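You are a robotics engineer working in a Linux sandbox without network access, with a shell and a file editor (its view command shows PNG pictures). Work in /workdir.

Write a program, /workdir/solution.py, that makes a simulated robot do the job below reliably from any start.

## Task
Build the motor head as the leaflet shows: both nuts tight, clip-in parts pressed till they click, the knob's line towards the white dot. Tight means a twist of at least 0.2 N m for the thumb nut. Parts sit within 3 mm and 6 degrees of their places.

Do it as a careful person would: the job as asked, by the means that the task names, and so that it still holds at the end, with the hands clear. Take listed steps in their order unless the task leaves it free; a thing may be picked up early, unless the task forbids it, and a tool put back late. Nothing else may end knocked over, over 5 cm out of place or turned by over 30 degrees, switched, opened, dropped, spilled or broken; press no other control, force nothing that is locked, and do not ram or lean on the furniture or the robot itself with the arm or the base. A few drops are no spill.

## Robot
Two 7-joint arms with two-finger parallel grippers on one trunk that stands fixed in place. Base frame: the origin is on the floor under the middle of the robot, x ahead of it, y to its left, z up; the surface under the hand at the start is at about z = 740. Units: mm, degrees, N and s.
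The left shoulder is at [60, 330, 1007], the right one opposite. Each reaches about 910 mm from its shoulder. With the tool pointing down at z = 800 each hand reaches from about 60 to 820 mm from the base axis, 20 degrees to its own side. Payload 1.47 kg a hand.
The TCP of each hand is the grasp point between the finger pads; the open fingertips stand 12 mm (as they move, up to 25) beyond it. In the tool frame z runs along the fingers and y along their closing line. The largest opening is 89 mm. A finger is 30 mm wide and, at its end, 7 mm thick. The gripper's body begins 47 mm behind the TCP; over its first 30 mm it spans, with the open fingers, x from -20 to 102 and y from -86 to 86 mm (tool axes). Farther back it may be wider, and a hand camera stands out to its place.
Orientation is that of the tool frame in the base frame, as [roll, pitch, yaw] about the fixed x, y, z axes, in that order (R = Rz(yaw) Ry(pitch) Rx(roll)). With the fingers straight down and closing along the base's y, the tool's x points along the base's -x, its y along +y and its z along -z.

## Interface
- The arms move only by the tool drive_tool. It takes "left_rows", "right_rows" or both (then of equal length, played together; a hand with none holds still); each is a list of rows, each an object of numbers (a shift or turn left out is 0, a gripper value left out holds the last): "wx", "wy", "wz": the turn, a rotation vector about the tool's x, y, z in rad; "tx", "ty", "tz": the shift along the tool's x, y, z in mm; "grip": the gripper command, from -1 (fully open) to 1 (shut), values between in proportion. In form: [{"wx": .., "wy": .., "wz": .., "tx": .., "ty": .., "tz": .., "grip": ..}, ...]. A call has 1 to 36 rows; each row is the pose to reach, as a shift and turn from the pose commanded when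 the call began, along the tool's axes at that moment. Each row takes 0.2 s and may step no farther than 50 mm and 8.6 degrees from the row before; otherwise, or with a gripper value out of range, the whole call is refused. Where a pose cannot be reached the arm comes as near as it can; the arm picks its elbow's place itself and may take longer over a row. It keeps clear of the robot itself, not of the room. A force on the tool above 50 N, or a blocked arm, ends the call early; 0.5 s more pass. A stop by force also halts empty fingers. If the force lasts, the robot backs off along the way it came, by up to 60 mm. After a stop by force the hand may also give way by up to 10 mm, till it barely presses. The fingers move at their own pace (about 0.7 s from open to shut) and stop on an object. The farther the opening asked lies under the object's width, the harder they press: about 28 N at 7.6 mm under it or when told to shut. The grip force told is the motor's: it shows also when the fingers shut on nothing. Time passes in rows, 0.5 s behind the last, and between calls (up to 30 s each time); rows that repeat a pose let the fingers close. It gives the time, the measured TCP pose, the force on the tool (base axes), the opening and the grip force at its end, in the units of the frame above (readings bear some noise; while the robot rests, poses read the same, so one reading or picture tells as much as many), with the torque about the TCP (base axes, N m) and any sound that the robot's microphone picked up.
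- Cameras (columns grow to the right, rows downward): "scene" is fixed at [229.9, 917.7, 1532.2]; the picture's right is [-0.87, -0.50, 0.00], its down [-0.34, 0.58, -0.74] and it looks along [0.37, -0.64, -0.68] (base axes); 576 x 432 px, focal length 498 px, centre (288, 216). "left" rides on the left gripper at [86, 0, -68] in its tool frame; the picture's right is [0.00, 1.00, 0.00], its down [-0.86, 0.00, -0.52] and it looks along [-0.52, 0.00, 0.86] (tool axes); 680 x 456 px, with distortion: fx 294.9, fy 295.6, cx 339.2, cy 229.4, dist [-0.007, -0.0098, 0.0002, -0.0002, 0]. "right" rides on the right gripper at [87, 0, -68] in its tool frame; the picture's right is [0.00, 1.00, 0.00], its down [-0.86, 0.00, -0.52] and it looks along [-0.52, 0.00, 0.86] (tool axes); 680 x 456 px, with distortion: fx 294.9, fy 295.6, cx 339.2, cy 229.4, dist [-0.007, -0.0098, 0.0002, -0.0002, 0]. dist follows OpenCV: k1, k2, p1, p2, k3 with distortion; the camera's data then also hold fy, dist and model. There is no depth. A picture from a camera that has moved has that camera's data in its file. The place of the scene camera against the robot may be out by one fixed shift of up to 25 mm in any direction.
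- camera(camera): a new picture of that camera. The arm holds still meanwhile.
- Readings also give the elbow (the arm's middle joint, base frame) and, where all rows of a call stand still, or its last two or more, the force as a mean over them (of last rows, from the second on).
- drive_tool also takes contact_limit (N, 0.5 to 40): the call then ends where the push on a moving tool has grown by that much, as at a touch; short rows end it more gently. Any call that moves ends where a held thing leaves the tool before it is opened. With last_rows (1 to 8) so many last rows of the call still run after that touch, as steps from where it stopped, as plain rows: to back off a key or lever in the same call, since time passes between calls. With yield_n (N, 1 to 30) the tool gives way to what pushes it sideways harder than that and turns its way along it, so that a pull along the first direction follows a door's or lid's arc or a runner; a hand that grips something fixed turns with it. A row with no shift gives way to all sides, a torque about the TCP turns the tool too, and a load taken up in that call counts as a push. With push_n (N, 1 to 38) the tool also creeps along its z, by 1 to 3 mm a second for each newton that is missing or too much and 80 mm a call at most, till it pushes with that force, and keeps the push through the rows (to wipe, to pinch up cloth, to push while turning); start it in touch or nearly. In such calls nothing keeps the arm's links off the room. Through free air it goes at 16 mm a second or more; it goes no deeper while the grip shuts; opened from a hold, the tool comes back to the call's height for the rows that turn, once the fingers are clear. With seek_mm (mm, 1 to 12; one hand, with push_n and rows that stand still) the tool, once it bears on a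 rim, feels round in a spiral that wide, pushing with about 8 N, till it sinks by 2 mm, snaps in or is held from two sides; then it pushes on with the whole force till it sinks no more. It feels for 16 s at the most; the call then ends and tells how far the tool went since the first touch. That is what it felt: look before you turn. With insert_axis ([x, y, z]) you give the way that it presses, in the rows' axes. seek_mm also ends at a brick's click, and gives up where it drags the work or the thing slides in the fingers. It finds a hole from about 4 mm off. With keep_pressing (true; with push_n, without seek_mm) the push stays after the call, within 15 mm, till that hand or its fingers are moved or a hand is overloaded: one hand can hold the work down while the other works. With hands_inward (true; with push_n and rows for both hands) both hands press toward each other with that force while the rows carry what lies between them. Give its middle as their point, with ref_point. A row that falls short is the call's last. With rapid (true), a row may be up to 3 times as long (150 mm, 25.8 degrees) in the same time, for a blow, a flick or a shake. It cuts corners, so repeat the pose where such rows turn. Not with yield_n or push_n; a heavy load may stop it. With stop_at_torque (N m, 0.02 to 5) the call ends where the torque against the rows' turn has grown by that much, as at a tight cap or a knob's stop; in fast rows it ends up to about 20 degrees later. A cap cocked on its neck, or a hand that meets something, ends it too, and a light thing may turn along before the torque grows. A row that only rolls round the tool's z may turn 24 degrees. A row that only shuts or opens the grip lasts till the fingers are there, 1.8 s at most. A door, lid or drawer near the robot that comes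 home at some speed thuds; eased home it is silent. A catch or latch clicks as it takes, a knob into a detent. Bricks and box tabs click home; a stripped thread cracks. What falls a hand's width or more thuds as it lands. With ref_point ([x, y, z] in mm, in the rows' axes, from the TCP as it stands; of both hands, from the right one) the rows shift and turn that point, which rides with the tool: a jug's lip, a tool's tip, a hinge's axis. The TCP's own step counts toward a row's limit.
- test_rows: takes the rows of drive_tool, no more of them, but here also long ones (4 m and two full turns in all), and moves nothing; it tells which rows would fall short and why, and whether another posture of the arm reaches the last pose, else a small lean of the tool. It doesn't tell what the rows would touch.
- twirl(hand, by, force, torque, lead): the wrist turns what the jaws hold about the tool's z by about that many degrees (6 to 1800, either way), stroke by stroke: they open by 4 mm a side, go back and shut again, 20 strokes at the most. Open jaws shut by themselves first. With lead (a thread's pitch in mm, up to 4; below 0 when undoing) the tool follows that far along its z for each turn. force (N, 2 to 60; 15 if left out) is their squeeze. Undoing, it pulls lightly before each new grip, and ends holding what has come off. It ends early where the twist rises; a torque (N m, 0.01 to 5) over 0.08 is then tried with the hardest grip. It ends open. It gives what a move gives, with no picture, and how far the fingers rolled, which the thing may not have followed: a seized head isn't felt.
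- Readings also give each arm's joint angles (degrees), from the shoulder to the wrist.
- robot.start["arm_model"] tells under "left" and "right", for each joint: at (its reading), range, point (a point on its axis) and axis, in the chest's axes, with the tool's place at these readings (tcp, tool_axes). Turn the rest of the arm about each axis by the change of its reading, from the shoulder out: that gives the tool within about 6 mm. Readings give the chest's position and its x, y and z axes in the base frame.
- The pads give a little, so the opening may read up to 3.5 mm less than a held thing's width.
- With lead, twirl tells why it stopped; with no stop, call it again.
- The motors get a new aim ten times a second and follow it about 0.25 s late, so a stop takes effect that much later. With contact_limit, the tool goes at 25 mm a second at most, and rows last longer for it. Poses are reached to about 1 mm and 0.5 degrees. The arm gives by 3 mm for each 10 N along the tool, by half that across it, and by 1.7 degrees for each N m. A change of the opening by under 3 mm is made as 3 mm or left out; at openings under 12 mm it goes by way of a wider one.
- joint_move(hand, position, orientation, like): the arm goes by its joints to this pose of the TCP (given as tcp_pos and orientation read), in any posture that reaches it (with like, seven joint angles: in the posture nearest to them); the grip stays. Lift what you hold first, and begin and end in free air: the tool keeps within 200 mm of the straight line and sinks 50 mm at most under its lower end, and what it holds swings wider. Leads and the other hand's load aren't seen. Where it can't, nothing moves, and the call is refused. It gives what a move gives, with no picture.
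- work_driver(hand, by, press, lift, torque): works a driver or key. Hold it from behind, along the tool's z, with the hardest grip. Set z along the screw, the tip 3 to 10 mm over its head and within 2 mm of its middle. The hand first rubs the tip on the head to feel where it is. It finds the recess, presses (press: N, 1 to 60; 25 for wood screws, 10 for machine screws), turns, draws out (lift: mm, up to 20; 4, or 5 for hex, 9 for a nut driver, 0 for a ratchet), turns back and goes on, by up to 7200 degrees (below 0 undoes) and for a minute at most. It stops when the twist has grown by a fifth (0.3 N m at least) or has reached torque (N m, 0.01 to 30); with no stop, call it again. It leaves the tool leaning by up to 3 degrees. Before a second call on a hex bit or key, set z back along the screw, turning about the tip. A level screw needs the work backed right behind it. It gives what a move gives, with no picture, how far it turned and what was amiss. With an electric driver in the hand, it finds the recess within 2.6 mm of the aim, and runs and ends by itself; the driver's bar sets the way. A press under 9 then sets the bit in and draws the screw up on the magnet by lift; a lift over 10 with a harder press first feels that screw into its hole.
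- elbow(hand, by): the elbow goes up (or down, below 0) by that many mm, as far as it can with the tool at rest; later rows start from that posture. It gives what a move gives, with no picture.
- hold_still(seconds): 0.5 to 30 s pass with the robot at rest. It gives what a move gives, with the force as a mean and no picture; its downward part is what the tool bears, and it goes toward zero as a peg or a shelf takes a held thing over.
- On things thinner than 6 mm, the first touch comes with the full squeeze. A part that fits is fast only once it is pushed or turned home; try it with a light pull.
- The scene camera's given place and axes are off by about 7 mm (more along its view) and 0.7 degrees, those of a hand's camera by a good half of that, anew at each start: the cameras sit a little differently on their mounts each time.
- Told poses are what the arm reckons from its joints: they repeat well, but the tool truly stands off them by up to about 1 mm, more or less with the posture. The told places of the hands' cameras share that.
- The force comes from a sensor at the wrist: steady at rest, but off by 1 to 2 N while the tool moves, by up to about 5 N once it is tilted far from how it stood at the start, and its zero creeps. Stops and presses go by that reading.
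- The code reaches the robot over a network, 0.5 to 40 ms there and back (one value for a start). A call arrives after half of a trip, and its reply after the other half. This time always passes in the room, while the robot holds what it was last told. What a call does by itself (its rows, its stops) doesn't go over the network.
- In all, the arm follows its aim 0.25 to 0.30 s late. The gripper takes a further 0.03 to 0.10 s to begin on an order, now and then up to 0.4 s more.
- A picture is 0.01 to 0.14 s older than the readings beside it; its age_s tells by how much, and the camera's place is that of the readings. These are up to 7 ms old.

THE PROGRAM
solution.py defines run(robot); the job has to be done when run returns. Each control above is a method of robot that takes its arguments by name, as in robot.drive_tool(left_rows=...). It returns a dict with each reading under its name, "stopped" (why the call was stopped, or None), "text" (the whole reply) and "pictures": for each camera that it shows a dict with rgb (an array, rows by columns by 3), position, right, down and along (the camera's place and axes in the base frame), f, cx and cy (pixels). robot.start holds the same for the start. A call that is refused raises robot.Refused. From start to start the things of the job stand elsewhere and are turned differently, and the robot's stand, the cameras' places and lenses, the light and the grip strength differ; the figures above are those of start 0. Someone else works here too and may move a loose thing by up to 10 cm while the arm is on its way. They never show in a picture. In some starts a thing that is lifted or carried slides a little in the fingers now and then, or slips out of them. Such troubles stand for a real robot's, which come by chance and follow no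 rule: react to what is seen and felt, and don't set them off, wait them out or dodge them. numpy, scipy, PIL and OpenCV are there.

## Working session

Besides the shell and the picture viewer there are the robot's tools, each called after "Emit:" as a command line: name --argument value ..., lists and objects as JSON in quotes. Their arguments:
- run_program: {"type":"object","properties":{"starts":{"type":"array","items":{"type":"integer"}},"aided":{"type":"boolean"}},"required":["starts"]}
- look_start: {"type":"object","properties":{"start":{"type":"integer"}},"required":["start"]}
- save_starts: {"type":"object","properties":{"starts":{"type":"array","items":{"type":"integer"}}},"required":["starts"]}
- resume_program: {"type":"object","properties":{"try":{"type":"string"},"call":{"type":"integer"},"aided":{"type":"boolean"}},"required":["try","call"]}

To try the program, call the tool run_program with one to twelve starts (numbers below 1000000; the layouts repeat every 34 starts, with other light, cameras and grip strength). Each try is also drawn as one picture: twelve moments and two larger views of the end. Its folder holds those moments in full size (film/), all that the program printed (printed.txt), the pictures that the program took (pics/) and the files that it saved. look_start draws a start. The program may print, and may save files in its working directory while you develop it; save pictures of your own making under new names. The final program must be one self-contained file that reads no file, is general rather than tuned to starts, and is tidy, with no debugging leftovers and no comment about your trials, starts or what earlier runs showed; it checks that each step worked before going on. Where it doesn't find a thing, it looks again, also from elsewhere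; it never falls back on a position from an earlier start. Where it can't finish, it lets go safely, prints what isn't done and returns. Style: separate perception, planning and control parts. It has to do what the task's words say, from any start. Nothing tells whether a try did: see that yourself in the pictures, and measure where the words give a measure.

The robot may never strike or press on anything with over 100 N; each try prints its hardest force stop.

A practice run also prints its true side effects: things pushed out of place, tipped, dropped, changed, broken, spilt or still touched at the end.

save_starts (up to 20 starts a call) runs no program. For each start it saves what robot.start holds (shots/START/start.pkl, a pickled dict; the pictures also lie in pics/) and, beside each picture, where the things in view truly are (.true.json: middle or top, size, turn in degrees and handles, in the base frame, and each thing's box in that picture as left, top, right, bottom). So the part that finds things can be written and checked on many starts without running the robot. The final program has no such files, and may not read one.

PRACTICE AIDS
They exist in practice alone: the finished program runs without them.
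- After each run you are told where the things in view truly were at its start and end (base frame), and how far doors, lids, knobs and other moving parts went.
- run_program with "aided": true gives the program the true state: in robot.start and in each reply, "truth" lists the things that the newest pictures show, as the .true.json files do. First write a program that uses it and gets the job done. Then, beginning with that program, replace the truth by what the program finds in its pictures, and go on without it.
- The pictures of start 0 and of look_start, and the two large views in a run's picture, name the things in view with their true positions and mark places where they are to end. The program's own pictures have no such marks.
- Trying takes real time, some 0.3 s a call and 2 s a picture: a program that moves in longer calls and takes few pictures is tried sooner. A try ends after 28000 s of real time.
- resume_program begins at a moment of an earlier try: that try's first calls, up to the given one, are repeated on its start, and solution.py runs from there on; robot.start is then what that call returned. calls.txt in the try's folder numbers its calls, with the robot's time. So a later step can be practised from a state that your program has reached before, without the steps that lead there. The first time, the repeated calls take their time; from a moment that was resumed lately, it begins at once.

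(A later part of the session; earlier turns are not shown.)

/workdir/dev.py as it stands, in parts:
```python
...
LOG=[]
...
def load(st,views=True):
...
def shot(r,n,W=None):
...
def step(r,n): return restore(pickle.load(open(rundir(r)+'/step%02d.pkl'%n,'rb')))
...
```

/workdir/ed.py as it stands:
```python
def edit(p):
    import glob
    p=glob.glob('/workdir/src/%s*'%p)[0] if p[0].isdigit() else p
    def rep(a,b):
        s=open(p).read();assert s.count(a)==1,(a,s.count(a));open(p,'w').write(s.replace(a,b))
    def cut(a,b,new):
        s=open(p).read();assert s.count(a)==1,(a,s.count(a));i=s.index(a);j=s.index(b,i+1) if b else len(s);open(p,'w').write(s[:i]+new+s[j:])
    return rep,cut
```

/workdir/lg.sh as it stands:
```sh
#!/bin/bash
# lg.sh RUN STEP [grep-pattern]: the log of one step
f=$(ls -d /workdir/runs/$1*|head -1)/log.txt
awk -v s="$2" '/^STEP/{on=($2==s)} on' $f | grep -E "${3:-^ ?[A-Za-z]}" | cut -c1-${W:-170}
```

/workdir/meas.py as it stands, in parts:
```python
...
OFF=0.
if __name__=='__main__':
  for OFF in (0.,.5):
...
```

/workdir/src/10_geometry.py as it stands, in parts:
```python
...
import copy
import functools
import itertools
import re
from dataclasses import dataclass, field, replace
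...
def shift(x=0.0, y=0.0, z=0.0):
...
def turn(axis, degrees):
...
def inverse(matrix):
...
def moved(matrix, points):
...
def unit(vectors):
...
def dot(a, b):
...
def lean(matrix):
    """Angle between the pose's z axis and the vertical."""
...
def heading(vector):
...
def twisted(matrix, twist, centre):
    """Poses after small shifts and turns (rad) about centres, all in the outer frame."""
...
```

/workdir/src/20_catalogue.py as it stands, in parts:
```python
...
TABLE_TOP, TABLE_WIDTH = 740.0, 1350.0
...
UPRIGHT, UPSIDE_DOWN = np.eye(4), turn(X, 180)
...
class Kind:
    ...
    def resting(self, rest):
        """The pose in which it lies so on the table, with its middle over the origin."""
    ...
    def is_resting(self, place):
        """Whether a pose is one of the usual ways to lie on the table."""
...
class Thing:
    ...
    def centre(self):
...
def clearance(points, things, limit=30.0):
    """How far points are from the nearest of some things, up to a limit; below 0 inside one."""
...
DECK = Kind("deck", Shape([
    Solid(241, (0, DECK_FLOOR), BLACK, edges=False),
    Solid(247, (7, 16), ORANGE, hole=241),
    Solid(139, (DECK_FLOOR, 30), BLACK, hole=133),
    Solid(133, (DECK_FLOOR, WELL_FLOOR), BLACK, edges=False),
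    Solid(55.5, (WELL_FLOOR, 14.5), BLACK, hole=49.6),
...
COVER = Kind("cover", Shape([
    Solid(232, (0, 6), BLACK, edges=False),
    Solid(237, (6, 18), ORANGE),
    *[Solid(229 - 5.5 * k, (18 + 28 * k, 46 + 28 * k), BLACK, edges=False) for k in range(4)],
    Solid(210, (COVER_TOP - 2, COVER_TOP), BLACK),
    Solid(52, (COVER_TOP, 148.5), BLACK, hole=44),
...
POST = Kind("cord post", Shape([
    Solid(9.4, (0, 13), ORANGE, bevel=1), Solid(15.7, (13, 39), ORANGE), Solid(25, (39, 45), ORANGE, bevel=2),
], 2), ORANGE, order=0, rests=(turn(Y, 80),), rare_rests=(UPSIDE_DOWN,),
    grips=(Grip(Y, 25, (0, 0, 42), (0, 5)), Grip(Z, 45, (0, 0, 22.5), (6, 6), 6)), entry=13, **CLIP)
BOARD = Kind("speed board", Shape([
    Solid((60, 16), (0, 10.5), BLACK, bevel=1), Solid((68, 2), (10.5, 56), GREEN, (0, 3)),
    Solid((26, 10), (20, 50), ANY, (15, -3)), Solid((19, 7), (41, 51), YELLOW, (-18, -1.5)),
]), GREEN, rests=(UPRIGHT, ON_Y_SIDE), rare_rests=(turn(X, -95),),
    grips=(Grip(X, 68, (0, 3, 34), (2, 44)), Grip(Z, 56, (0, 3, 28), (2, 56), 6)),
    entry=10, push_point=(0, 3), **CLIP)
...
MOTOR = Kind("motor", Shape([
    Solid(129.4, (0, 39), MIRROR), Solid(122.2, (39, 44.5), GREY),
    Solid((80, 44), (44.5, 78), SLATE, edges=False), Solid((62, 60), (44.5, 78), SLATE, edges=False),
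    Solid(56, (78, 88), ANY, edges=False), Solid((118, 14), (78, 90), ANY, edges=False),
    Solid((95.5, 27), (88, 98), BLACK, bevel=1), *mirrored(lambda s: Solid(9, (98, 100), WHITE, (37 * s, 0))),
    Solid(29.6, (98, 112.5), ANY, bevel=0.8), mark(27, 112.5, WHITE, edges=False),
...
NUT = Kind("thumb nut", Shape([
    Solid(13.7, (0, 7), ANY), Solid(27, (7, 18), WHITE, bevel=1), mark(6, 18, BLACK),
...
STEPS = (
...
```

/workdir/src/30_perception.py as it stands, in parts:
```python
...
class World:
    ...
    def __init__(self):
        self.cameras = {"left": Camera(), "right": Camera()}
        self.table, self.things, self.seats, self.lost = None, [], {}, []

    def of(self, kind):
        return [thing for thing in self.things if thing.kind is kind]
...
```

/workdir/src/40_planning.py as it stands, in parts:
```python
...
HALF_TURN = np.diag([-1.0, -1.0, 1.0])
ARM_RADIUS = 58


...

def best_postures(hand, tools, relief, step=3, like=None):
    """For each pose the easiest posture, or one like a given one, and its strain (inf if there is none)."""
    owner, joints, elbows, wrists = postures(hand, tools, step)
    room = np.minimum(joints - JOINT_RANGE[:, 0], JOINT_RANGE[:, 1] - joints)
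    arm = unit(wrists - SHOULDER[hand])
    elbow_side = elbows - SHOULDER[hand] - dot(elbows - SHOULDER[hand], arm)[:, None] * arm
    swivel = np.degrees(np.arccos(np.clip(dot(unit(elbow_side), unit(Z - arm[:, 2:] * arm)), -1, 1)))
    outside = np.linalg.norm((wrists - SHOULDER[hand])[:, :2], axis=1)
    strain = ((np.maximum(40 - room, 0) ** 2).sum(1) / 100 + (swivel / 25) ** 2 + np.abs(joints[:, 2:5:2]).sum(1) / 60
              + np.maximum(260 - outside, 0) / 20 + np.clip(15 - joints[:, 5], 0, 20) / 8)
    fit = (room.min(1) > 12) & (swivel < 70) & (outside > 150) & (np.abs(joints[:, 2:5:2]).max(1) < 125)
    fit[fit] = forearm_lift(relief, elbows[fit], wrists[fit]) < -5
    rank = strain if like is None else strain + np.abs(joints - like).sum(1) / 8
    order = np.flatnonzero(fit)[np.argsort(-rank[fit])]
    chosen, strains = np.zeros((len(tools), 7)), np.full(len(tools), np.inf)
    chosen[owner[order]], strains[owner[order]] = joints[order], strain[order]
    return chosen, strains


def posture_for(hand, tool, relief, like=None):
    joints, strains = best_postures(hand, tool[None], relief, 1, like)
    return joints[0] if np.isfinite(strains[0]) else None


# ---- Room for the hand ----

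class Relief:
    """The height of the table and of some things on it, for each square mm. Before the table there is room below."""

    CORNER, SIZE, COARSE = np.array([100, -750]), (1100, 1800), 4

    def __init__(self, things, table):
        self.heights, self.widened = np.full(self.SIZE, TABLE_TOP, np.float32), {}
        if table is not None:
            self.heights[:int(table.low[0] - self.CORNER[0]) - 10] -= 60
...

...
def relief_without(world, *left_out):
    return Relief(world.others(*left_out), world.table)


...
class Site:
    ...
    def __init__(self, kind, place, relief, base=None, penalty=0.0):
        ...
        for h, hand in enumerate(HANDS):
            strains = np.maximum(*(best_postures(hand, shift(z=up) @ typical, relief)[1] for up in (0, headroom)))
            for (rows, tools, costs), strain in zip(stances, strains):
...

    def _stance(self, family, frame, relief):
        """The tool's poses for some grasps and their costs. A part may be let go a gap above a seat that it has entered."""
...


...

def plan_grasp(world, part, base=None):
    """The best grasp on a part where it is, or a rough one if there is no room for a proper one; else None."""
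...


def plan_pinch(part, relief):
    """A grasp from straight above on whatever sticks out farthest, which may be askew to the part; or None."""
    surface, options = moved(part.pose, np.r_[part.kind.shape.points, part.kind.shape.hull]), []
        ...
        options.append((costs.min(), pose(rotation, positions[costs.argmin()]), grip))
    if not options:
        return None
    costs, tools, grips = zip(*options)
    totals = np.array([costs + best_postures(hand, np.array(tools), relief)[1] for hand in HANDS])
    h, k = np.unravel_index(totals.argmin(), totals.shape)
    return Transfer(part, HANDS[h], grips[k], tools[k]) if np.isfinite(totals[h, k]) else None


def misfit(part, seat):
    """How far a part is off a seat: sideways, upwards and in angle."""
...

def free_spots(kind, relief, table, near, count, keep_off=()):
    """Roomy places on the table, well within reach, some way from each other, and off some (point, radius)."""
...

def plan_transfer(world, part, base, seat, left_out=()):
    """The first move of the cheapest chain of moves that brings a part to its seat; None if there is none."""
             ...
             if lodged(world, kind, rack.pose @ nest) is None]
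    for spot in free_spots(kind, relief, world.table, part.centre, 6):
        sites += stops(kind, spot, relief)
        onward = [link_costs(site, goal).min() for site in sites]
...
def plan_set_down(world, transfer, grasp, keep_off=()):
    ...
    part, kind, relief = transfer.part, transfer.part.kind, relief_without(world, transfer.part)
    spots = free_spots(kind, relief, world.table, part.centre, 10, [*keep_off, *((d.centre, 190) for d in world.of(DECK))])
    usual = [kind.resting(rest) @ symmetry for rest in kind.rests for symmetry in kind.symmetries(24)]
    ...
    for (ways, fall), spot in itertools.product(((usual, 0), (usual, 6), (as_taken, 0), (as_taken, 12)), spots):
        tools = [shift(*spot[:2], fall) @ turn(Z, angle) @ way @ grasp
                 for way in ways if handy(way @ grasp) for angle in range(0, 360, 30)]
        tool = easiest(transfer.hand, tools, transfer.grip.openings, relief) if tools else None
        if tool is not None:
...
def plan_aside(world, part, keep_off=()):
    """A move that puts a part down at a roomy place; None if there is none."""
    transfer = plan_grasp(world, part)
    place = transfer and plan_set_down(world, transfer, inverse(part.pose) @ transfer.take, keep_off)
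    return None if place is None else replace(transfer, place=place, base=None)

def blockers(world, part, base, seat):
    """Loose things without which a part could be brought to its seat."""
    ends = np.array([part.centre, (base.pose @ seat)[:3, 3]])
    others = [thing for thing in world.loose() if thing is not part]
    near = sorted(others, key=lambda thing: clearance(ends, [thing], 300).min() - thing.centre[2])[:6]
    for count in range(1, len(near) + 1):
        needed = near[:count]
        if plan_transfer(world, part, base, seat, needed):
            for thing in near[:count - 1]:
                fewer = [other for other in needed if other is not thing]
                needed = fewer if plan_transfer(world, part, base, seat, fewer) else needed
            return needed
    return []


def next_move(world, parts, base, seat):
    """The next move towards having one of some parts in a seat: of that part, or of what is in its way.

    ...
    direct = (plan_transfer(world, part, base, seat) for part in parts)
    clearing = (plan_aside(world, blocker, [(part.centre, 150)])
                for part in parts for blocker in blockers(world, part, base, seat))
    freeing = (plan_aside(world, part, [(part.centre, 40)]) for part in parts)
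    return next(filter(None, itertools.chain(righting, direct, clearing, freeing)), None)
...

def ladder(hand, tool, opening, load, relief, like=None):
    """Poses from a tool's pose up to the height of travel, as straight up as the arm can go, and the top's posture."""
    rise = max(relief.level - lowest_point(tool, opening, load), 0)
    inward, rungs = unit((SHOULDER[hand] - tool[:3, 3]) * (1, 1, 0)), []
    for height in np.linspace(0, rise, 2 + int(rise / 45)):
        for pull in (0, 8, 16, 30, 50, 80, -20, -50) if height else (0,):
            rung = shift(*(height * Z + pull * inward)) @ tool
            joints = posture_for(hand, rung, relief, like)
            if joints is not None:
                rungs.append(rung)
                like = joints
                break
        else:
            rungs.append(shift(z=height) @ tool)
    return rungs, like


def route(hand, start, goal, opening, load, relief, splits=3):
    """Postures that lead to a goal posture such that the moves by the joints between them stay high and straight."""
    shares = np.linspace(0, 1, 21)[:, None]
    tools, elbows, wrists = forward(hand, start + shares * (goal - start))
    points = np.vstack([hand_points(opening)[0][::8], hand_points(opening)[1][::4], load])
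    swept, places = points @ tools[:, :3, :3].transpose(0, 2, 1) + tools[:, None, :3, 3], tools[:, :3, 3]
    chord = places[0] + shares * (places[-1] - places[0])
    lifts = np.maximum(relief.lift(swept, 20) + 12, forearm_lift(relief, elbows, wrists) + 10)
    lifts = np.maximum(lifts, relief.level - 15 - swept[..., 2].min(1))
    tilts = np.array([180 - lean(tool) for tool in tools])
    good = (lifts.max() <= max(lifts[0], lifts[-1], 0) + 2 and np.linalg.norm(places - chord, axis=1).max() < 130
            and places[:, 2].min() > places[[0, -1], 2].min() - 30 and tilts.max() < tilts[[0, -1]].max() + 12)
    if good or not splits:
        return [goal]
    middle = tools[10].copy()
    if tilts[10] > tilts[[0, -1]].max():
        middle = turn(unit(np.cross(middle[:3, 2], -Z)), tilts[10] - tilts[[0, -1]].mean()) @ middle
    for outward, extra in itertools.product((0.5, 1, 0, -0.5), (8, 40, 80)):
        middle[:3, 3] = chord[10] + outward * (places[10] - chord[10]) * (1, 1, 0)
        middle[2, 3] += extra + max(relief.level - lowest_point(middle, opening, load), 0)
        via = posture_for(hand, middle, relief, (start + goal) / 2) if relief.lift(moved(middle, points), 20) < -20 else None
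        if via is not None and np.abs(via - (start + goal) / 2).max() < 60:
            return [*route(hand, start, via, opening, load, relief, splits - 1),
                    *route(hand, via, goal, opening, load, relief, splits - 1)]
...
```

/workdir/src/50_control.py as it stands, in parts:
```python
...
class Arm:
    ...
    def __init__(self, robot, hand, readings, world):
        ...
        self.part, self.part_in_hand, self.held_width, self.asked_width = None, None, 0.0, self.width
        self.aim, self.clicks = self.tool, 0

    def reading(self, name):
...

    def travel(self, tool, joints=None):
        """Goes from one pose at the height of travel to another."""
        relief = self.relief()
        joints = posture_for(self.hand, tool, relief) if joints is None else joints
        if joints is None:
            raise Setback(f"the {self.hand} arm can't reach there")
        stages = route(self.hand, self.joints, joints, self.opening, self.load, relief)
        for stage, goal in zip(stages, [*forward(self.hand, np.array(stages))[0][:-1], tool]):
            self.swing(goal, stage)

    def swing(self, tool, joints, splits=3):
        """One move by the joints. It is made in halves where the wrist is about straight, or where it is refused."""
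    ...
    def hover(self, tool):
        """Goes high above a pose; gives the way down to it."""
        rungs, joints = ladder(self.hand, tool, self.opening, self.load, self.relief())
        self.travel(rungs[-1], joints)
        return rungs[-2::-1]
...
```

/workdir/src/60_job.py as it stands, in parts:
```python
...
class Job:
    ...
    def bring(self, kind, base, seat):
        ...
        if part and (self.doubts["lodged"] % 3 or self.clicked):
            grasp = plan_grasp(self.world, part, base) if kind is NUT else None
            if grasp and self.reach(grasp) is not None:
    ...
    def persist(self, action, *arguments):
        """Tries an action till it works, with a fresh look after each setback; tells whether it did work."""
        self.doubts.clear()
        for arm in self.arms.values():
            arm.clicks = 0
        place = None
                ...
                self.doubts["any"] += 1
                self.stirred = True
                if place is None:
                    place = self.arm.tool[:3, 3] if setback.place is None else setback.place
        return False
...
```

```bash
cd /workdir && cat > t_head.py <<'E'
from dev import *
# single hover views of the loose cover, and surveys
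import re
for d in sorted(glob.glob('runs/02[2-9]_*')+glob.glob('runs/030_*')):
    try: L=open(d+'/log.txt').read().split('\n')
    except: continue
    n=0
    for a,b in zip(L,L[1:]):
        m=re.match(r'  #(\d+) camera',a)
        if m and b.startswith(' track cover') and n<2:
            try: W,v,_=shot(d[5:],int(m[1]))
            except Exception as e: continue
            t=W.of(COVER)[0]
            if t in W.seats: continue
            n+=1;W.stage([v],t)
            poses=np.array([t.pose@turn(Z,a) for a in range(360)]);g,p=colour_gain(heading_marks(COVER),poses,[v],300)
            k=g.argmax();far=np.abs((np.arange(360)-k+180)%360-180)>20
            print(d,'peak %d g/p %.2f second %.2f'%((k+180)%360-180,g.max()/p.max(),g[far].max()/p.max()))
for st in (34,37,43,47,52,56,67,39):
    W,V,truth=load(st);out=[]
    for kind in (DECK,COVER):
        t=W.of(kind)[0]
        for v in V: v.stage([],W.table)
        poses=np.array([t.pose@turn(Z,a) for a in range(360)]);g,p=colour_gain(heading_marks(kind),poses,V,300)
        k=g.argmax();far=np.abs((np.arange(360)-k+180)%360-180)>20
        out.append('%s peak %d g/p %.2f second %.2f'%(kind.name,(k+180)%360-180,g.max()/p.max(),g[far].max()/p.max()))
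    print(st,*out)
E
./py t_head.py
```

```text
runs/022_start36 peak 2 g/p 2.89 second 0.38
runs/022_start36 peak 0 g/p nan second nan
runs/022_start38 peak 0 g/p 0.83 second 0.06
runs/022_start38 peak 0 g/p nan second nan
runs/022_start39 peak 0 g/p nan second nan
runs/022_start39 peak 0 g/p nan second nan
runs/022_start42 peak -171 g/p 0.38 second -0.02
runs/023_start36 peak -1 g/p 1.60 second 0.16
runs/023_start36 peak 0 g/p 1.83 second 0.19
runs/023_start38 peak -1 g/p 4.20 second 0.66
runs/023_start38 peak 0 g/p 4.25 second 0.80
runs/023_start42 peak 0 g/p 0.14 second 0.05
runs/023_start42 peak 0 g/p 1.16 second 0.08
runs/023_start45 peak -42 g/p -0.05 second -0.06
runs/023_start45 peak 0 g/p 2.25 second 0.34
runs/026_start34 peak -116 g/p 0.42 second 0.39
runs/026_start34 peak -116 g/p 0.42 second 0.39
runs/026_start51 peak 120 g/p 0.31 second 0.07
runs/026_start51 peak 119 g/p 0.32 second 0.08
runs/026_start54 peak -166 g/p 0.04 second 0.04
runs/026_start54 peak -105 g/p 0.40 second 0.28
runs/026_start57 peak 0 g/p 0.00 second 0.00
runs/026_start57 peak -117 g/p 0.21 second 0.08
runs/027_start35 peak -33 g/p 0.41 second 0.00
runs/027_start35 peak -28 g/p 0.41 second 0.00
runs/030_start37 peak 1 g/p 4.29 second 0.19
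runs/030_start37 peak 0 g/p 4.31 second 0.17
runs/030_start44 peak -126 g/p 0.33 second 0.32
runs/030_start44 peak -124 g/p 0.33 second 0.33
runs/030_start45 peak -149 g/p 3.58 second 0.87
runs/030_start45 peak -148 g/p 3.76 second 0.86
runs/030_start55 peak 0 g/p 0.85 second 0.36
runs/030_start55 peak 0 g/p 0.82 second 0.35
34 deck peak 0 g/p 1.48 second 0.64 cover peak 4 g/p -0.12 second -0.24
37 deck peak 0 g/p 1.40 second 0.51 cover peak 0 g/p 0.59 second -0.22
43 deck peak 0 g/p 1.69 second 0.60 cover peak 32 g/p 0.63 second 0.04
47 deck peak 0 g/p 1.62 second 0.69 cover peak -90 g/p 0.01 second -0.18
52 deck peak 0 g/p 1.68 second 0.71 cover peak 0 g/p 0.60 second -0.01
56 deck peak 0 g/p 1.69 second 0.75 cover peak 0 g/p 0.13 second -0.16
67 deck peak 0 g/p 1.59 second 0.77 cover peak 96 g/p -0.30 second -0.32
39 deck peak 0 g/p 1.54 second 0.57 cover peak -140 g/p 3.31 second 0.76/workdir/t_head.py:18: RuntimeWarning: invalid value encountered in scalar divide
  print(d,'peak %d g/p %.2f second %.2f'%((k+180)%360-180,g.max()/p.max(),g[far].max()/p.max()))
```

```bash
cd /workdir && ./py - <<'E'
from ed import edit
rep,cut=edit('30')
cut('def turned_to_marks(','def loosened(','''def turned_to_marks(thing, views, margin):
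    """The pose of the deck or the cover, turned about its axis if its marks show elsewhere better by a margin."""
    poses = np.array([thing.pose @ turn(Z, angle) for angle in range(360)])
    gains, pixels = colour_gain(heading_marks(thing.kind), poses, views, 300)
    return poses[gains.argmax()] if gains.max() > gains[0] + margin * pixels.max() else thing.pose


''')
rep('turned_to_marks(kind, first.pose, views)','turned_to_marks(first, views, 0)')
rep('turned_to_marks(kind, thing.pose, views)','turned_to_marks(thing, views, 1 / len(views))')
rep,cut=edit('60')
rep('''            parts = [part] if part in self.world.things else self.seek(kind)
''','''            if kind is COVER:
                self.inspect(self.seek(kind)[0].centre)
            parts = [part] if part in self.world.things else self.seek(kind)
''')
E
W=200 ./lg.sh 030_start66 2 | head -30;  W=200 ./lg.sh 030_start66 0 | head -30; ./py - <<'E'
from dev import *
W=step('030_start66',2)
for t in W.things: print(t.kind.name,t.centre.round(),'lean %.0f head %.0f'%(lean(t.pose),heading(t.pose[:3,0])))
print(W.table)
E
cat t_why.py
```

```text
STEP 2 speed board call 136 sim 285 cpu 91
 plan speed board 33.9
SETBACK no way was found to move the speed board call 136
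 track deck q4.6 s0.84 d[ 1.17 -0.98  0.  ] r[ 0.    0.   -0.08] i045_deck
 track handle q4.8 s0.75 d[ 0.4  -0.65  0.  ] r[0.   0.   0.14] i046_handle
 track exhaust filter q4.6 s0.83 d[-0.11 -0.39  0.  ] r[0.   0.   0.12] i047_exhaust_filter
 track motor q3.9 s0.73 d[ 1.28 -0.4  -0.  ] r[0.   0.   0.42] i048_motor
 track speed board q5.6 s0.82 d[1.21 0.7  0.  ] r[-0.   -0.    0.53] i049_speed_board
 track silencer q4.9 s0.90 d[ 0.4  -0.71  0.  ] r[0.   0.   0.25] i050_silencer
 track silencer q4.3 s0.86 d[ 0.55 -0.6   0.  ] r[ 0.    0.   -0.13] i051_silencer
 track motor mount q5.6 s0.82 d[ 0.54 -0.74  0.  ] r[0. 0. 0.] i052_motor_mount
 track relay q6.3 s0.93 d[ 1.01 -0.29  0.  ] r[-0.  -0.  -0.2] i053_relay
 track capacitor q5.6 s0.80 d[ 1.82 -0.48  0.  ] r[ 0.   -0.   -1.25] i054_capacitor
 track thumb nut q5.5 s0.93 d[ 0.34 -0.52  0.  ] r[0. 0. 0.] i055_thumb_nut
 track rocker q4.6 s0.78 d[0.07 1.24 0.  ] r[0.   0.   0.63] i056_rocker
 refind speed board q5.7 s0.83 [ 531.72 -118.48  748.  ] lean 90 i057_refind
 known 70654.44 0.83 71339.41
 plan speed board 33.9
SETBACK no way was found to move the speed board call 147
 track deck q4.6 s0.83 d[-0.53  1.13  0.  ] r[0.   0.   0.19] i058_deck
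 track handle q5.1 s0.73 d[-0.23  0.21  0.  ] r[0.   0.   0.05] i059_handle
 track exhaust filter q4.3 s0.92 d[-0.03  0.44  0.  ] r[0.   0.   0.13] i060_exhaust_filter
 track motor q3.8 s0.75 d[-0.04  0.59  0.  ] r[0.   0.   0.33] i061_motor
 track speed board q5.8 s0.85 d[0.35 0.61 0.  ] r[ 0.   -0.    0.01] i062_speed_board
 track silencer q4.8 s0.86 d[-0.09  0.77  0.  ] r[ 0.    0.   -0.57] i063_silencer
 track silencer q4.6 s0.85 d[-0.12  0.63  0.  ] r[ 0.    0.   -0.38] i064_silencer
 track motor mount q6.1 s0.86 d[-0.45  0.93  0.  ] r[ 0.  0. -0.] i065_motor_mount
 track relay q6.4 s0.92 d[0.04 0.51 0.  ] r[ 0.   -0.    0.22] i066_relay
 track capacitor q5.3 s0.88 d[-0.59  0.92  0.  ] r[ 0.   -0.    0.95] i067_capacitor
 track thumb nut q5.6 s0.91 d[-0.42  0.74  0.  ] r[0. 0. 0.] i068_thumb_nut
STEP 0 cord post call 30 sim 40 cpu 64
 drag [-32.9   11.71   0.  ]
 track deck q4.2 s0.75 d[-0.68 -0.79 -0.  ] r[ 0.    0.   -0.14] i022_deck
 track deck q4.6 s0.77 d[-1.06 -1.88  0.  ] r[ 0.    0.   -2.03] i023_deck
 track cover q4.5 s0.78 d[-0.52 -1.04  0.  ] r[0.   0.   0.09] i024_cover
 track motor q3.7 s0.69 d[-0.97 -0.03 -0.  ] r[ 0.    0.   -0.52] i025_motor
 track speed board q3.6 s0.84 d[-1.1 -1.1  0. ] r[ 0.    0.   -0.54] i026_speed_board
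 track relay q5.6 s0.83 d[-0.59 -0.07  0.  ] r[-0.    0.    0.53] i027_relay
 track capacitor q4.6 s0.77 d[-0.91 -0.54  0.  ] r[ 0.   -0.    0.27] i028_capacitor
 track cord post q5.4 s0.79 d[-0.68 -0.69  0.  ] r[-0.   -0.    1.19] i029_cord_post
 track thumb nut q4.9 s0.85 d[-0.29 -1.35  0.  ] r[ 0.  0. -0.] i030_thumb_nut
 track rocker q4.3 s0.63 d[-0.11 -0.42  0.  ] r[0.   0.   0.67] i031_rocker
 track pilot lens q5.2 s0.80 d[-0.75 -0.09  0.  ] r[-0.   -0.    0.45] i032_pilot_lens
TRANSFER cord post [461.97 363.13 749.44] lean 80 left tilt 20>60 w25 to deck
 track cord post q5.2 s0.67 d[1.14 0.62 0.  ] r[-0.    0.    0.56] i033_cord_post
 track cord post q5.4 s0.54 d[-0.65  0.5   0.  ] r[-0.   -0.   -0.24] i034_cord_post
 track deck q1.8 s0.68 d[ 0.15  0.5  -0.  ] r[0.  0.  0.1] i035_deck
 hand cord post q4.1 s0.46 d[ 0.19 -0.04  0.19] r[ 0.   -0.93  0.  ]; q4.2 s0.50 d[ 0.03 -0.21  0.03] r[-0.   -2.32 -0.01]; i036_hand
 hold cord post change 0.37 s0.46 q4.1 dw0.0
 HELD cord post true-model in tool [ 1.2 -0.3  0.2] tilt 0/0 yaw -129.0/53.1
 track deck q3.1 s0.40 d[ 0.41 -0.29  0.  ] r[0.   0.   0.04] i037_deck
 hand cord post q4.7 s0.54 d[-0.19 -0.17 -0.2 ] r[-0.01 -2.77 -0.02]; q4.8 s0.58 d[-0.23 -0.2  -0.24] r[-0.02 -3.14 -0.05]; i038_hand
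 hold cord post change 0.45 s0.54 q4.7 dw0.0
 HELD cord post true-model in tool [ 0.5  0.3 -0.2] tilt 0/0 yaw -129.0/53.1
 peck cord post aim [0. 0.] at [-0.67  0.12  0.94] gap 0.0
 lowered cord post 0.94
 felt cord post 1.38 False
 felt cord post 0.38 True
 TRUE cord post [617. 287. 765.] in deck [-143.4   -0.     2.5] yaw -47.0 tilt 0.0 model off [-1.  -0.1 -0.5]
leaflet [946. 106. 871.] lean 60 head -82
leaflet's foot [962. 108. 743.] lean 0 head -82
cover [679. 496. 814.] lean 0 head -88
deck [636. 144. 818.] lean 0 head -82
rack [480. 180. 751.] lean 0 head -90
gasket [ 906. -299.  745.] lean 0 head -3
handle [ 457. -113.  772.] lean 0 head 95
exhaust filter [ 492. -295.  770.] lean 0 head 5
motor [ 701. -136.  796.] lean 0 head 87
speed board [ 530. -119.  748.] lean 90 head 74
silencer [ 540. -221.  773.] lean 0 head 82
silencer [ 652. -250.  773.] lean 0 head 145
vent cap [605. 674. 748.] lean 0 head 6
air filter pad [520. 471. 748.] lean 0 head -10
motor mount [ 698. -349.  748.] lean 0 head -6
relay [ 601. -156.  751.] lean 90 head 113
capacitor [441.  72. 751.] lean 90 head -103
cord post [657.   2. 764.] lean 0 head 38
cord post [616. 287. 764.] lean 0 head 53
thumb nut [459. 438. 749.] lean 0 head 19
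thumb nut [457.   5. 749.] lean 0 head 1
knob [462. 487. 749.] lean 0 head -56
rocker [443. 167. 752.] lean 0 head 15
pilot lens [432. 301. 747.] lean 90 head -63
Table(low=array([ 425., -496.]), high=array([1168.,  854.]))
from dev import *
def why(st,name):
    W=load(st,False);rack=W.of(RACK)[0];deck=W.of(DECK)[0]
    for p in W.of(KINDS[name]):
        L=inverse(rack.pose)@p.pose
        print(st,name,'centre',p.centre,'in rack',moved(inverse(rack.pose),p.centre),'axis',L[:3,2],'in deck',moved(inverse(deck.pose),p.centre), 'axis',(inverse(deck.pose)@p.pose)[:3,2])
        rel=relief_without(W,p);s=Site(p.kind,p.pose,rel);print('  finite',np.isfinite(s.costs).sum())
        if np.isfinite(s.costs).any(): continue
        for fam in grasps_of(p.kind):
            best=(99,)
            for frame in p.pose@np.array(p.kind.symmetries(24)):
                R=frame[:3,:3]@fam.rotation;tilt=180-lean(R)
                if tilt>91 or abs(R[2,1])>.3 or R[2,0]<-.6: continue
                lift=hand_lift(rel,R,moved(frame,fam.positions),fam.openings,TIGHT)+1.2
                best=min(best,(round(float(lift.min()),1),round(tilt)))
            if best[0]<25: print('   w',fam.grip.width,best,end=';')
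        print()
        print('  near',[(t.kind.name,round(clearance(moved(p.pose,p.kind.shape.points),[t],60).min())) for t in W.others(p) if clearance(moved(p.pose,p.kind.shape.points),[t],60).min()<40])
name=sys.argv[1]
for st in sys.argv[2:]: why(int(st),name)
```

```bash
cd /workdir && ./py - <<'E'
from dev import *
W=step('030_start66',2)
b=W.of(BOARD)[0];deck=W.of(DECK)[0]
bl=blockers(W,b,deck,STEPS[2][2]);print([t.kind.name for t in bl])
for t in bl+[b]:
    tr=plan_grasp(W,t);print(t.kind.name,tr and (tr.hand,180-lean(tr.take),tr.grip.width))
    if tr:
        rel=relief_without(W,t)
        print(free_spots(t.kind,rel,W.table,t.centre,10,[(b.centre,150),(deck.centre,190)]))
        print(plan_aside(W,t,[(b.centre,150)]))
h=relief_without(W).heights
im=np.clip((h-700)*1.5,0,255).astype(np.uint8)[200:1100,200:1700][::-1,::-1]
cv2.imwrite('v/a.png',cv2.resize(im,None,fx=.6,fy=.6,interpolation=cv2.INTER_AREA))
E
```

```text
['handle']
handle ('right', 1.478779324770585e-06, 26)
[array([865., 685., 740.]), array([940., 465., 740.]), array([740., 720., 740.]), array([885., 415., 740.]), array([940., 535., 740.]), array([920., 605., 740.]), array([935., 675., 740.]), array([1015., -200.,  740.]), array([990., 585., 740.]), array([1005.,  495.,  740.])]
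None
speed board None
```

View /workdir/v/a.png

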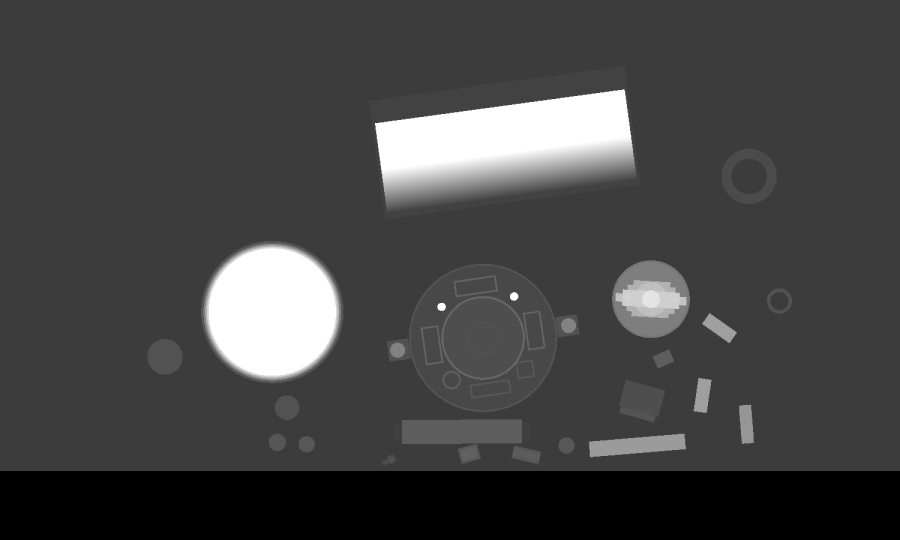

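```bash
cd /workdir && ./py - <<'E'
from ed import edit
rep,cut=edit('10')
rep('import functools\n','import functools\nimport heapq\n')
rep,cut=edit('40')
rep('ARM_RADIUS = 58\n','ARM_RADIUS, WRIST_REACH = 58, 638.0\n')
cut('def best_postures(','def posture_for(','''def best_postures(hand, tools, relief, step=3, like=None):
    """For each pose the easiest posture, or one like a given one, and its strain (inf if there is none)."""
    owner, joints, elbows, wrists = postures(hand, tools, step)
    room = np.minimum(joints - JOINT_RANGE[:, 0], JOINT_RANGE[:, 1] - joints)
    arm, reach = unit(wrists - SHOULDER[hand]), np.linalg.norm(wrists - SHOULDER[hand], axis=1)
    elbow_side = elbows - SHOULDER[hand] - dot(elbows - SHOULDER[hand], arm)[:, None] * arm
    swivel = np.degrees(np.arccos(np.clip(dot(unit(elbow_side), unit(Z - arm[:, 2:] * arm)), -1, 1)))
    own_column, other_column = (np.linalg.norm((wrists - SHOULDER[hand] * (1, s, 1))[:, :2], axis=1) for s in (1, -1))
    strain = ((np.maximum(40 - room, 0) ** 2).sum(1) / 100 + (swivel / 25) ** 2 + np.abs(joints[:, 2:5:2]).sum(1) / 60
              + np.maximum(260 - own_column, 0) / 20 + np.maximum(320 - other_column, 0) / 15
              + np.maximum(reach - 600, 0) / 15 + np.clip(15 - joints[:, 5], 0, 20) / 8)
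    fit = ((room.min(1) > 12) & (swivel < 70) & (own_column > 150) & (other_column > 250)
           & (np.abs(joints[:, 2:5:2]).max(1) < 125))
    fit[fit] = forearm_lift(relief, elbows[fit], wrists[fit]) < -5
    rank = strain if like is None else strain + np.abs(joints - like).sum(1) / 8
    order = np.flatnonzero(fit)[np.argsort(-rank[fit])]
    chosen, strains = np.zeros((len(tools), 7)), np.full(len(tools), np.inf)
    chosen[owner[order]], strains[owner[order]] = joints[order], strain[order]
    return chosen, strains + 2 * failures_near(hand, tools, relief.failures) ** 2


def failures_near(hand, tools, failures):
    """For each pose, how many of some (hand, pose) that have led to a setback are much like it."""
    counts = np.zeros(len(tools))
    for tool in (tool for other, tool in failures if other == hand):
        near = np.linalg.norm(tools[:, :3, 3] - tool[:3, 3], axis=1) < 55
        counts += near & ((tools[:, :3, :3] * tool[:3, :3]).sum((1, 2)) > 1 + 2 * np.cos(np.radians(25)))
    return counts


''')
rep('''    """The height of the table and of some things on it, for each square mm. Before the table there is room below."""
''','''    """The height of the table and of some things on it, for each square mm, and the poses that have failed there.

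    Before the table there is room below its top."""
''')
rep('''    def __init__(self, things, table):
        self.heights, self.widened = np.full(self.SIZE, TABLE_TOP, np.float32), {}
''','''    def __init__(self, things, table, failures=()):
        self.heights, self.widened, self.failures = np.full(self.SIZE, TABLE_TOP, np.float32), {}, failures
''')
rep('Relief(world.others(*left_out), world.table)','Relief(world.others(*left_out), world.table, world.failures)')
cut('''            strains = np.maximum(*(best_postures(''','''    def _stance(''','''            (joints, low), (_, high) = (best_postures(hand, shift(z=up) @ typical, relief) for up in (0, headroom))
            to_wrists = forward(hand, joints)[2] - typical[:, :3, 3]
            for (rows, tools, costs), strain, to_wrist in zip(stances, np.maximum(low, high), to_wrists):
                within = np.linalg.norm(tools[:, :3, 3] + to_wrist - SHOULDER[hand], axis=1) < WRIST_REACH
                better = within & (costs + strain + penalty < self.costs[h, rows])
                self.costs[h, rows[better]] = (costs + strain + penalty)[better]
                self.tools[h, rows[better]] = tools[better]

''')
cut('def plan_grasp(','    """A grasp from straight above','''def plan_grasps(world, part, base=None):
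    """Each hand's best grasp on a part where it is, the better one first; or a rough one if there is no room for any."""
    relief = relief_without(world, part)
    site = Site(part.kind, part.pose, relief, base)
    if not np.isfinite(site.costs).any():
        yield from plan_pinches(part, relief)
    while np.isfinite(site.costs).any():
        grasp = link(part, site, site)
        site.costs[HANDS.index(grasp.hand)] = np.inf
        yield grasp


def plan_pinches(part, relief):
''')
rep('"""A grasp from straight above on whatever sticks out farthest, which may be askew to the part; or None."""','"""Grasps from straight above on whatever sticks out farthest, which may be askew to the part."""')
cut('''    if not options:
        return None
    costs, tools, grips = zip(*options)''','def misfit(','''    if not options:
        return []
    costs, tools, grips = zip(*options)
    totals = np.array([costs + best_postures(hand, np.array(tools), relief)[1] for hand in HANDS])
    best = sorted(zip(totals.min(1), HANDS, totals.argmin(1)))
    return [Transfer(part, hand, grips[k], tools[k]) for total, hand, k in best if np.isfinite(total)]


''')
cut('def free_spots(','def plan_transfer(','''def free_spots(world, part, relief, count, carrier=None, keep_off=()):
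    """Roomy places for a part, some way from each other and off some (point, radius).

    They lie well within reach of the hand that builds, and of the one that carries the part, or else of both by turns."""
    kind, builder = part.kind, nearest_hand((world.of(DECK) or [part])[0].centre)
    bare = (relief.heights[::5, ::5] <= TABLE_TOP).astype(np.uint8)
    grid = ground_grid(Relief.CORNER, Relief.CORNER + Relief.SIZE - 5, 5, TABLE_TOP)
    room = np.min([5 * cv2.distanceTransform(bare, cv2.DIST_L2, 5), world.table.inset(grid) - 20,
                   *(np.linalg.norm((grid - point)[..., :2], axis=2) - radius for point, radius in keep_off)], 0)
    ranges = {hand: np.linalg.norm((grid - SHOULDER[hand])[..., :2], axis=2) for hand in HANDS}
    merit = (np.minimum(room - kind.shape.radius, 60) - 0.3 * np.maximum(ranges[builder] - 560, 0)
             - 0.3 * np.maximum(380 - np.minimum(*ranges.values()), 0) - 0.03 * np.linalg.norm(grid - part.centre, axis=2))
    farther = ranges[carrier] if carrier else np.maximum(*ranges.values())
    narrowest = (kind.shape.high - kind.shape.low)[:2].min() / 2
    merit[(room < narrowest + 12) | (farther > 790) & bool(carrier)], spots = -np.inf, []
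    for k in range(count):
        shared = merit - 0.3 * np.maximum(farther - 600, 0) * bool(carrier or k % 2)
        if np.isfinite(shared.max()):
            spots.append(grid[np.unravel_index(shared.argmax(), merit.shape)])
            merit[np.linalg.norm(grid - spots[-1], axis=2) < 70] = -np.inf
    return spots


def stands_clear(kind, place, relief, table):
    """Whether a part in a pose keeps some way off all other things and off the table's edges."""
    outline = moved(place, kind.shape.edges[:, :3]) * (1, 1, 0) + TABLE_TOP * Z
    return relief.lift(outline, 12) <= 0 and table.inset(outline).min() > 30


def stops(kind, spot, relief, table):
    """Sites at a spot on the table where a part can be put down to be taken anew."""
    for rest in kind.rests + tuple(r for r in kind.rare_rests if abs(r[2, 2]) < 0.5):
        standing = rest is UPRIGHT
        span = 360 / (kind.order or 360) if standing else 360
        for angle in np.arange(0, span, 30):
            place = shift(*spot[:2]) @ turn(Z, angle) @ kind.resting(rest)
            if stands_clear(kind, place, relief, table):
                yield Site(kind, place, relief, penalty=0 if standing else 2)


''')
rep('''    for spot in free_spots(kind, relief, world.table, part.centre, 6):
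        sites += stops(kind, spot, relief)''','''    for spot in free_spots(world, part, relief, 6):
        sites += stops(kind, spot, relief, world.table)''')
rep('free_spots(kind, relief, world.table, part.centre, 10, [*keep_off, *((d.centre, 190) for d in world.of(DECK))])',
    'free_spots(world, part, relief, 12, transfer.hand, [*keep_off, *((d.centre, 190) for d in world.of(DECK))])')
rep('''        tools = [shift(*spot[:2], fall) @ turn(Z, angle) @ way @ grasp
                 for way in ways if handy(way @ grasp) for angle in range(0, 360, 30)]
''','''        places = [shift(*spot[:2], fall) @ turn(Z, angle) @ way
                  for way in ways if handy(way @ grasp) for angle in range(0, 360, 30)]
        tools = [place @ grasp for place in places if stands_clear(kind, place, relief, world.table)]
''')
cut('''    transfer = plan_grasp(world, part)
    place = transfer and''','def blockers(','''    for transfer in plan_grasps(world, part):
        place = plan_set_down(world, transfer, inverse(part.pose) @ transfer.take, keep_off)
        if place is not None:
            return replace(transfer, place=place, base=None)
    return None


''')
cut('def blockers(','def next_move(','''def blockers(world, part, base, seat):
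    """The moves that put aside the loose things without which a part could be brought to its seat."""
    ends = np.array([part.centre, (base.pose @ seat)[:3, 3]])
    others = [thing for thing in world.loose() if thing is not part]
    moves = {}
    for thing in sorted(others, key=lambda thing: clearance(ends, [thing], 300).min() - thing.centre[2])[:7]:
        move = plan_aside(world, thing, [(part.centre, 150)])
        moves.update({thing: move} if move else {})
        if move and plan_transfer(world, part, base, seat, moves):
            for earlier in list(moves)[:-1]:
                fewer = {other: move for other, move in moves.items() if other is not earlier}
                moves = fewer if plan_transfer(world, part, base, seat, fewer) else moves
            return list(moves.values())
    return []


''')
rep('''    clearing = (plan_aside(world, blocker, [(part.centre, 150)])
                for part in parts for blocker in blockers(world, part, base, seat))
''','''    clearing = (move for part in parts for move in blockers(world, part, base, seat))
''')
cut('def ladder(',None,'''def ladder(hand, tool, opening, load, relief, like=None):
    """Poses from a tool's pose up to the height of travel, as straight up as the arm can go, and the top's posture.

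    The posture is None if the arm can't get there without changing its way of bending."""
    rise = max(relief.level - lowest_point(tool, opening, load), 0)
    inward, rungs, joints = unit((SHOULDER[hand] - tool[:3, 3]) * (1, 1, 0)), [], None
    for height in np.linspace(0, rise, 2 + int(rise / 45)):
        for pull in (0, 8, 16, 30, 50, 80, -20, -50) if height else (0,):
            rung = shift(*(height * Z + pull * inward)) @ tool
            joints = posture_for(hand, rung, relief, like)
            if joints is not None and (like is None or not height or np.abs(joints - like).max() < 60):
                like = joints
                break
        else:
            rung, joints = shift(z=height) @ tool, None
        rungs.append(rung)
    return rungs, joints


def swing_is_clear(hand, start, goal, points, relief):
    """Whether some points on the tool stay high and go fairly straight in a move by the joints."""
    shares = np.linspace(0, 1, 21)[:, None]
    tools, elbows, wrists = forward(hand, start + shares * (goal - start))
    swept, places = points @ tools[:, :3, :3].transpose(0, 2, 1) + tools[:, None, :3, 3], tools[:, :3, 3]
    chord = places[0] + shares * (places[-1] - places[0])
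    lifts = np.array([relief.lift(swept, 20) + 12, forearm_lift(relief, elbows, wrists) + 10,
                      relief.level - 15 - swept[..., 2].min(1)])
    tilts = np.array([180 - lean(tool) for tool in tools])
    return ((lifts.max(1) <= lifts[:, [0, -1]].max(1, initial=0) + 2).all() and tilts.max() < tilts[[0, -1]].max() + 12
            and np.linalg.norm(places - chord, axis=1).max() < 130 and places[:, 2].min() > places[[0, -1], 2].min() - 30)


def vias(hand, start, goal, points, relief):
    """Postures above the way from one posture to another, with the tool as it comes or more upright; and their strains."""
    ends = forward(hand, np.array([start, goal]))[0][:, :3, 3]
    for share in np.linspace(0, 1, 5):
        like = start + share * (goal - start)
        passing, chord, tools = forward(hand, like)[0], ends[0] + share * (ends[1] - ends[0]), []
        ahead = SHOULDER[hand] * (1, 1, 0) + 480 * unit((chord - SHOULDER[hand]) * (1, 1, 0))
        for righting, place, extra in itertools.product((0, 0.5, 1), (passing[:3, 3], chord, ahead), (8, 70)):
            tool = turn(unit(np.cross(passing[:3, 2], -Z)), righting * (180 - lean(passing))) @ passing
            tool[:3, 3] = *place[:2], chord[2]
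            tools.append(shift(z=extra + max(relief.level - moved(tool, points)[:, 2].min(), 0)) @ tool)
        tools = np.array([tool for tool in tools if relief.lift(moved(tool, points), 20) < -20]).reshape(-1, 4, 4)
        yield from (via for via in zip(*best_postures(hand, tools, relief, like=like)) if np.isfinite(via[1]))


def route(hand, start, goal, opening, load, relief):
    """The postures of the shortest safe way by the joints from one posture to another; None if there is none."""
    points = np.vstack([hand_points(opening)[0][::8], hand_points(opening)[1][::4], load])
    if swing_is_clear(hand, start, goal, points, relief):
        return goal[None]
    nodes, strains = map(np.array, zip((start, 0), (goal, 0), *vias(hand, start, goal, points, relief)))
    gaps = np.linalg.norm(nodes[:, None] - nodes, axis=2)
    queue, reached = [(0.0, 0.0, [0])], set()
    while queue:
        _, length, path = heapq.heappop(queue)
        if path[-1] in reached or len(path) > 1 and not swing_is_clear(hand, *nodes[path[-2:]], points, relief):
            continue
        if path[-1] == 1:
            return nodes[path[1:]]
        reached.add(path[-1])
        for k in set(range(len(nodes))) - reached:
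            longer = length + gaps[path[-1], k] + 3 * strains[k] + 30
            heapq.heappush(queue, (longer + gaps[k, 1], longer, path + [k]))
    return None
''')
rep,cut=edit('30')
rep('''        self.table, self.things, self.seats, self.lost = None, [], {}, []
''','''        self.table, self.things, self.seats, self.lost = None, [], {}, []
        self.failures = []  # the hands and their poses that have led to setbacks in the present step
''')
rep,cut=edit('50')
cut('    def travel(','    def swing(','''    def travel(self, tool, joints=None):
        """Goes from one pose at the height of travel to another."""
        relief = self.relief()
        joints = posture_for(self.hand, tool, relief) if joints is None else joints
        stages = None if joints is None else route(self.hand, self.joints, joints, self.opening, self.load, relief)
        if stages is None:
            raise Setback(f"the {self.hand} arm has no safe way there")
        for stage, goal in zip(stages, [*forward(self.hand, stages)[0][:-1], tool]):
            self.swing(goal, stage)

''')
rep('''        rungs, joints = ladder(self.hand, tool, self.opening, self.load, self.relief())
        self.travel''','''        self.errand = tool
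        rungs, joints = ladder(self.hand, tool, self.opening, self.load, self.relief())
        if joints is None:
            raise Setback(f"the {self.hand} arm can't come down there")
        self.travel''')
rep('''        self.aim, self.clicks = self.tool, 0
''','''        self.aim, self.errand, self.clicks = self.tool, self.tool, 0
''')
rep,cut=edit('60')
rep('grasp = plan_grasp(self.world, part, base) if kind is NUT else None','grasp = next(plan_grasps(self.world, part, base), None) if kind is NUT else None')
rep('''        self.doubts.clear()
''','''        self.doubts.clear()
        self.world.failures.clear()
''')
rep('''                self.stirred = True
                if place''','''                self.stirred = True
                self.world.failures.append((self.arm.hand, self.arm.errand))
                if place''')
E
cat > t_kin.py <<'E'
"""offline run of the whole job against a kinematic stand-in; args: starts (start = layout + 34*k; k>1 adds mishaps)"""
from dev import *
import dev
def simulate(st):
    rng=np.random.default_rng(st);W=load(34+st%34,False);wild=st>=102;notes=[];t0=time.time();count=collections.Counter()
    def jog(t,s,a):
        p=twisted(t.pose,np.r_[rng.normal(0,s,2),0,0,0,np.radians(rng.normal(0,a))],t.centre);W.place(t,p)
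    if st>=68:
        for t in W.loose():
            if t.centre[2]<756 or t.kind not in (POST,LAMP,ROCKER): jog(t,.7,1)
    def scatter(t,near,far,tumble):
        for k in range(300):
            a=rng.uniform(0,6.3);c=near[:2]+rng.uniform(.2,1)*(far+k)*np.array([np.cos(a),np.sin(a)])
            rests=t.kind.rests+t.kind.rare_rests
            p=shift(*c)@turn(Z,rng.uniform(0,360))@t.kind.resting(rests[rng.integers(len(rests))]) if tumble else shift(*(c-t.centre[:2]))@t.pose
            pts=moved(p,t.kind.shape.points)
            if W.table.inset(pts).min()>0 and clearance(pts,W.others(t),5).min()>1: t.pose=p;return
    class Fake(Arm):
        def __init__(s,hand):
            s.hand,s.world,s.part,s.w,s.clicks=hand,W,None,88.8,0
            s.q=posture_for(hand,parking_pose(hand),relief_without(W));s.aim=s.errand=s.tool
        tool=property(lambda s:forward(s.hand,s.q)[0]);joints=property(lambda s:s.q);width=property(lambda s:s.w)
        def grip(s,o): s.w=o
        def swing(s,tool,joints,splits=3): s.q=joints;s.aim=tool;count['swing']+=1
        def follow(s,way,step,**o):
            for g in way:
                _,J,_,_=postures(s.hand,g[None],1);J=J[((J>JOINT_RANGE[:,0])&(J<JOINT_RANGE[:,1])).all(1)]
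                if not len(J): raise Setback('UNREACHABLE')
                s.q=J[np.abs(J-s.q).sum(1).argmin()];s.aim=g
        def look(s): return None
        def take(s,part,grip,tool,squeeze): s.w=grip.width;s.part,s.part_in_hand=part,inverse(tool)@part.pose
    class J(Job):
        def __init__(s):
            s.world=W;s.arms={h:Fake(h) for h in HANDS};s.arm,s.transfer=s.arms['left'],None
            s.doubts,s.bad_spots,s.dragged,s.stirred=collections.Counter(),[],np.zeros(3),True
        def watch(s,t,v): return 0
        def check_hold(s,v): pass
        def check_seat(s,*a): pass
        def carry_out(s,tr):
            count['moves']+=1;count[tr.part.kind.name]+=1
            if wild and rng.random()<.06 and tr.part.kind.is_resting(tr.part.pose):
                scatter(tr.part,tr.part.centre,100,False);raise Setback('(moved)',tr.part.centre)
            return Job.carry_out(s,tr)
        def drag(s,d): Job.drag(s,d);jog(d.deck,1,2)
        def insert(s,base,seat):
            arm=s.arm;tool=s.line_up(base,seat)
            if wild and rng.random()<.12 and arm.part.kind not in (COVER,MOTOR):
                p=arm.part;arm.part=None;scatter(p,(s.transfer.take if rng.random()<.5 else tool)[:3,3],60,True);raise Setback('(dropped)',p.centre)
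            if wild and rng.random()<.06: raise Setback('(slid)')
            gap=release_gap(arm.relief(),tool,s.transfer.grip,arm.part.kind)
            if gap is None: raise Setback('badly')
            arm.move(shift(z=gap)@tool)
        def press_home(s,part,seat):
            s.arms['left'].clicks=1
            for a in s.arms.values(): a.feel=lambda g,l,a=a:a.move(shift(z=6)@g) or True;a.press=lambda *x:0
            try: Job.press_home(s,part,seat)
            finally:
                for a in s.arms.values(): del a.feel
    Fake.tighten=lambda s,t:setattr(s,'part',None)
    W.gone=lambda v:[];W.review=lambda v:0;W.showing=lambda *a:[]
    LOG.clear();dev.print=lambda *a:0
    left=J().build();stepn=0
    for l in LOG:
        if l[0]=='step': stepn=l[1]
        if l[0]=='SETBACK' and (str(l[1])[0]!='(' or left and stepn==20-len(left)): notes.append('%d:%s'%(stepn,str(l[1]).replace('the ','')))
    notes=['%s x%d'%kv for kv in collections.Counter(notes).items()]
    print(st,'LEFT %d'%len(left) if left else 'ok','%.0fs'%(time.time()-t0),'moves',count.pop('moves'),'swings',count.pop('swing'),{k:v for k,v in count.items() if v>5},'; '.join(notes),flush=True)
    if left: pickle.dump(dict(cams={},table=(W.table.low,W.table.high),things=[(t.kind.name,t.pose,W.seats.get(t)) for t in W.things]),open('/tmp/fail%d.pkl'%st,'wb'))
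if __name__=='__main__':
    for st in sys.argv[1:]: simulate(int(st))
E
time ./py t_kin.py 66 37
```

```text
66 ok 128s moves 27 swings 156 {} 
37 ok 141s moves 27 swings 125 {} 14:left arm can't come down there x1
real	4m29.345s
user	4m22.063s
sys	0m1.737s
```

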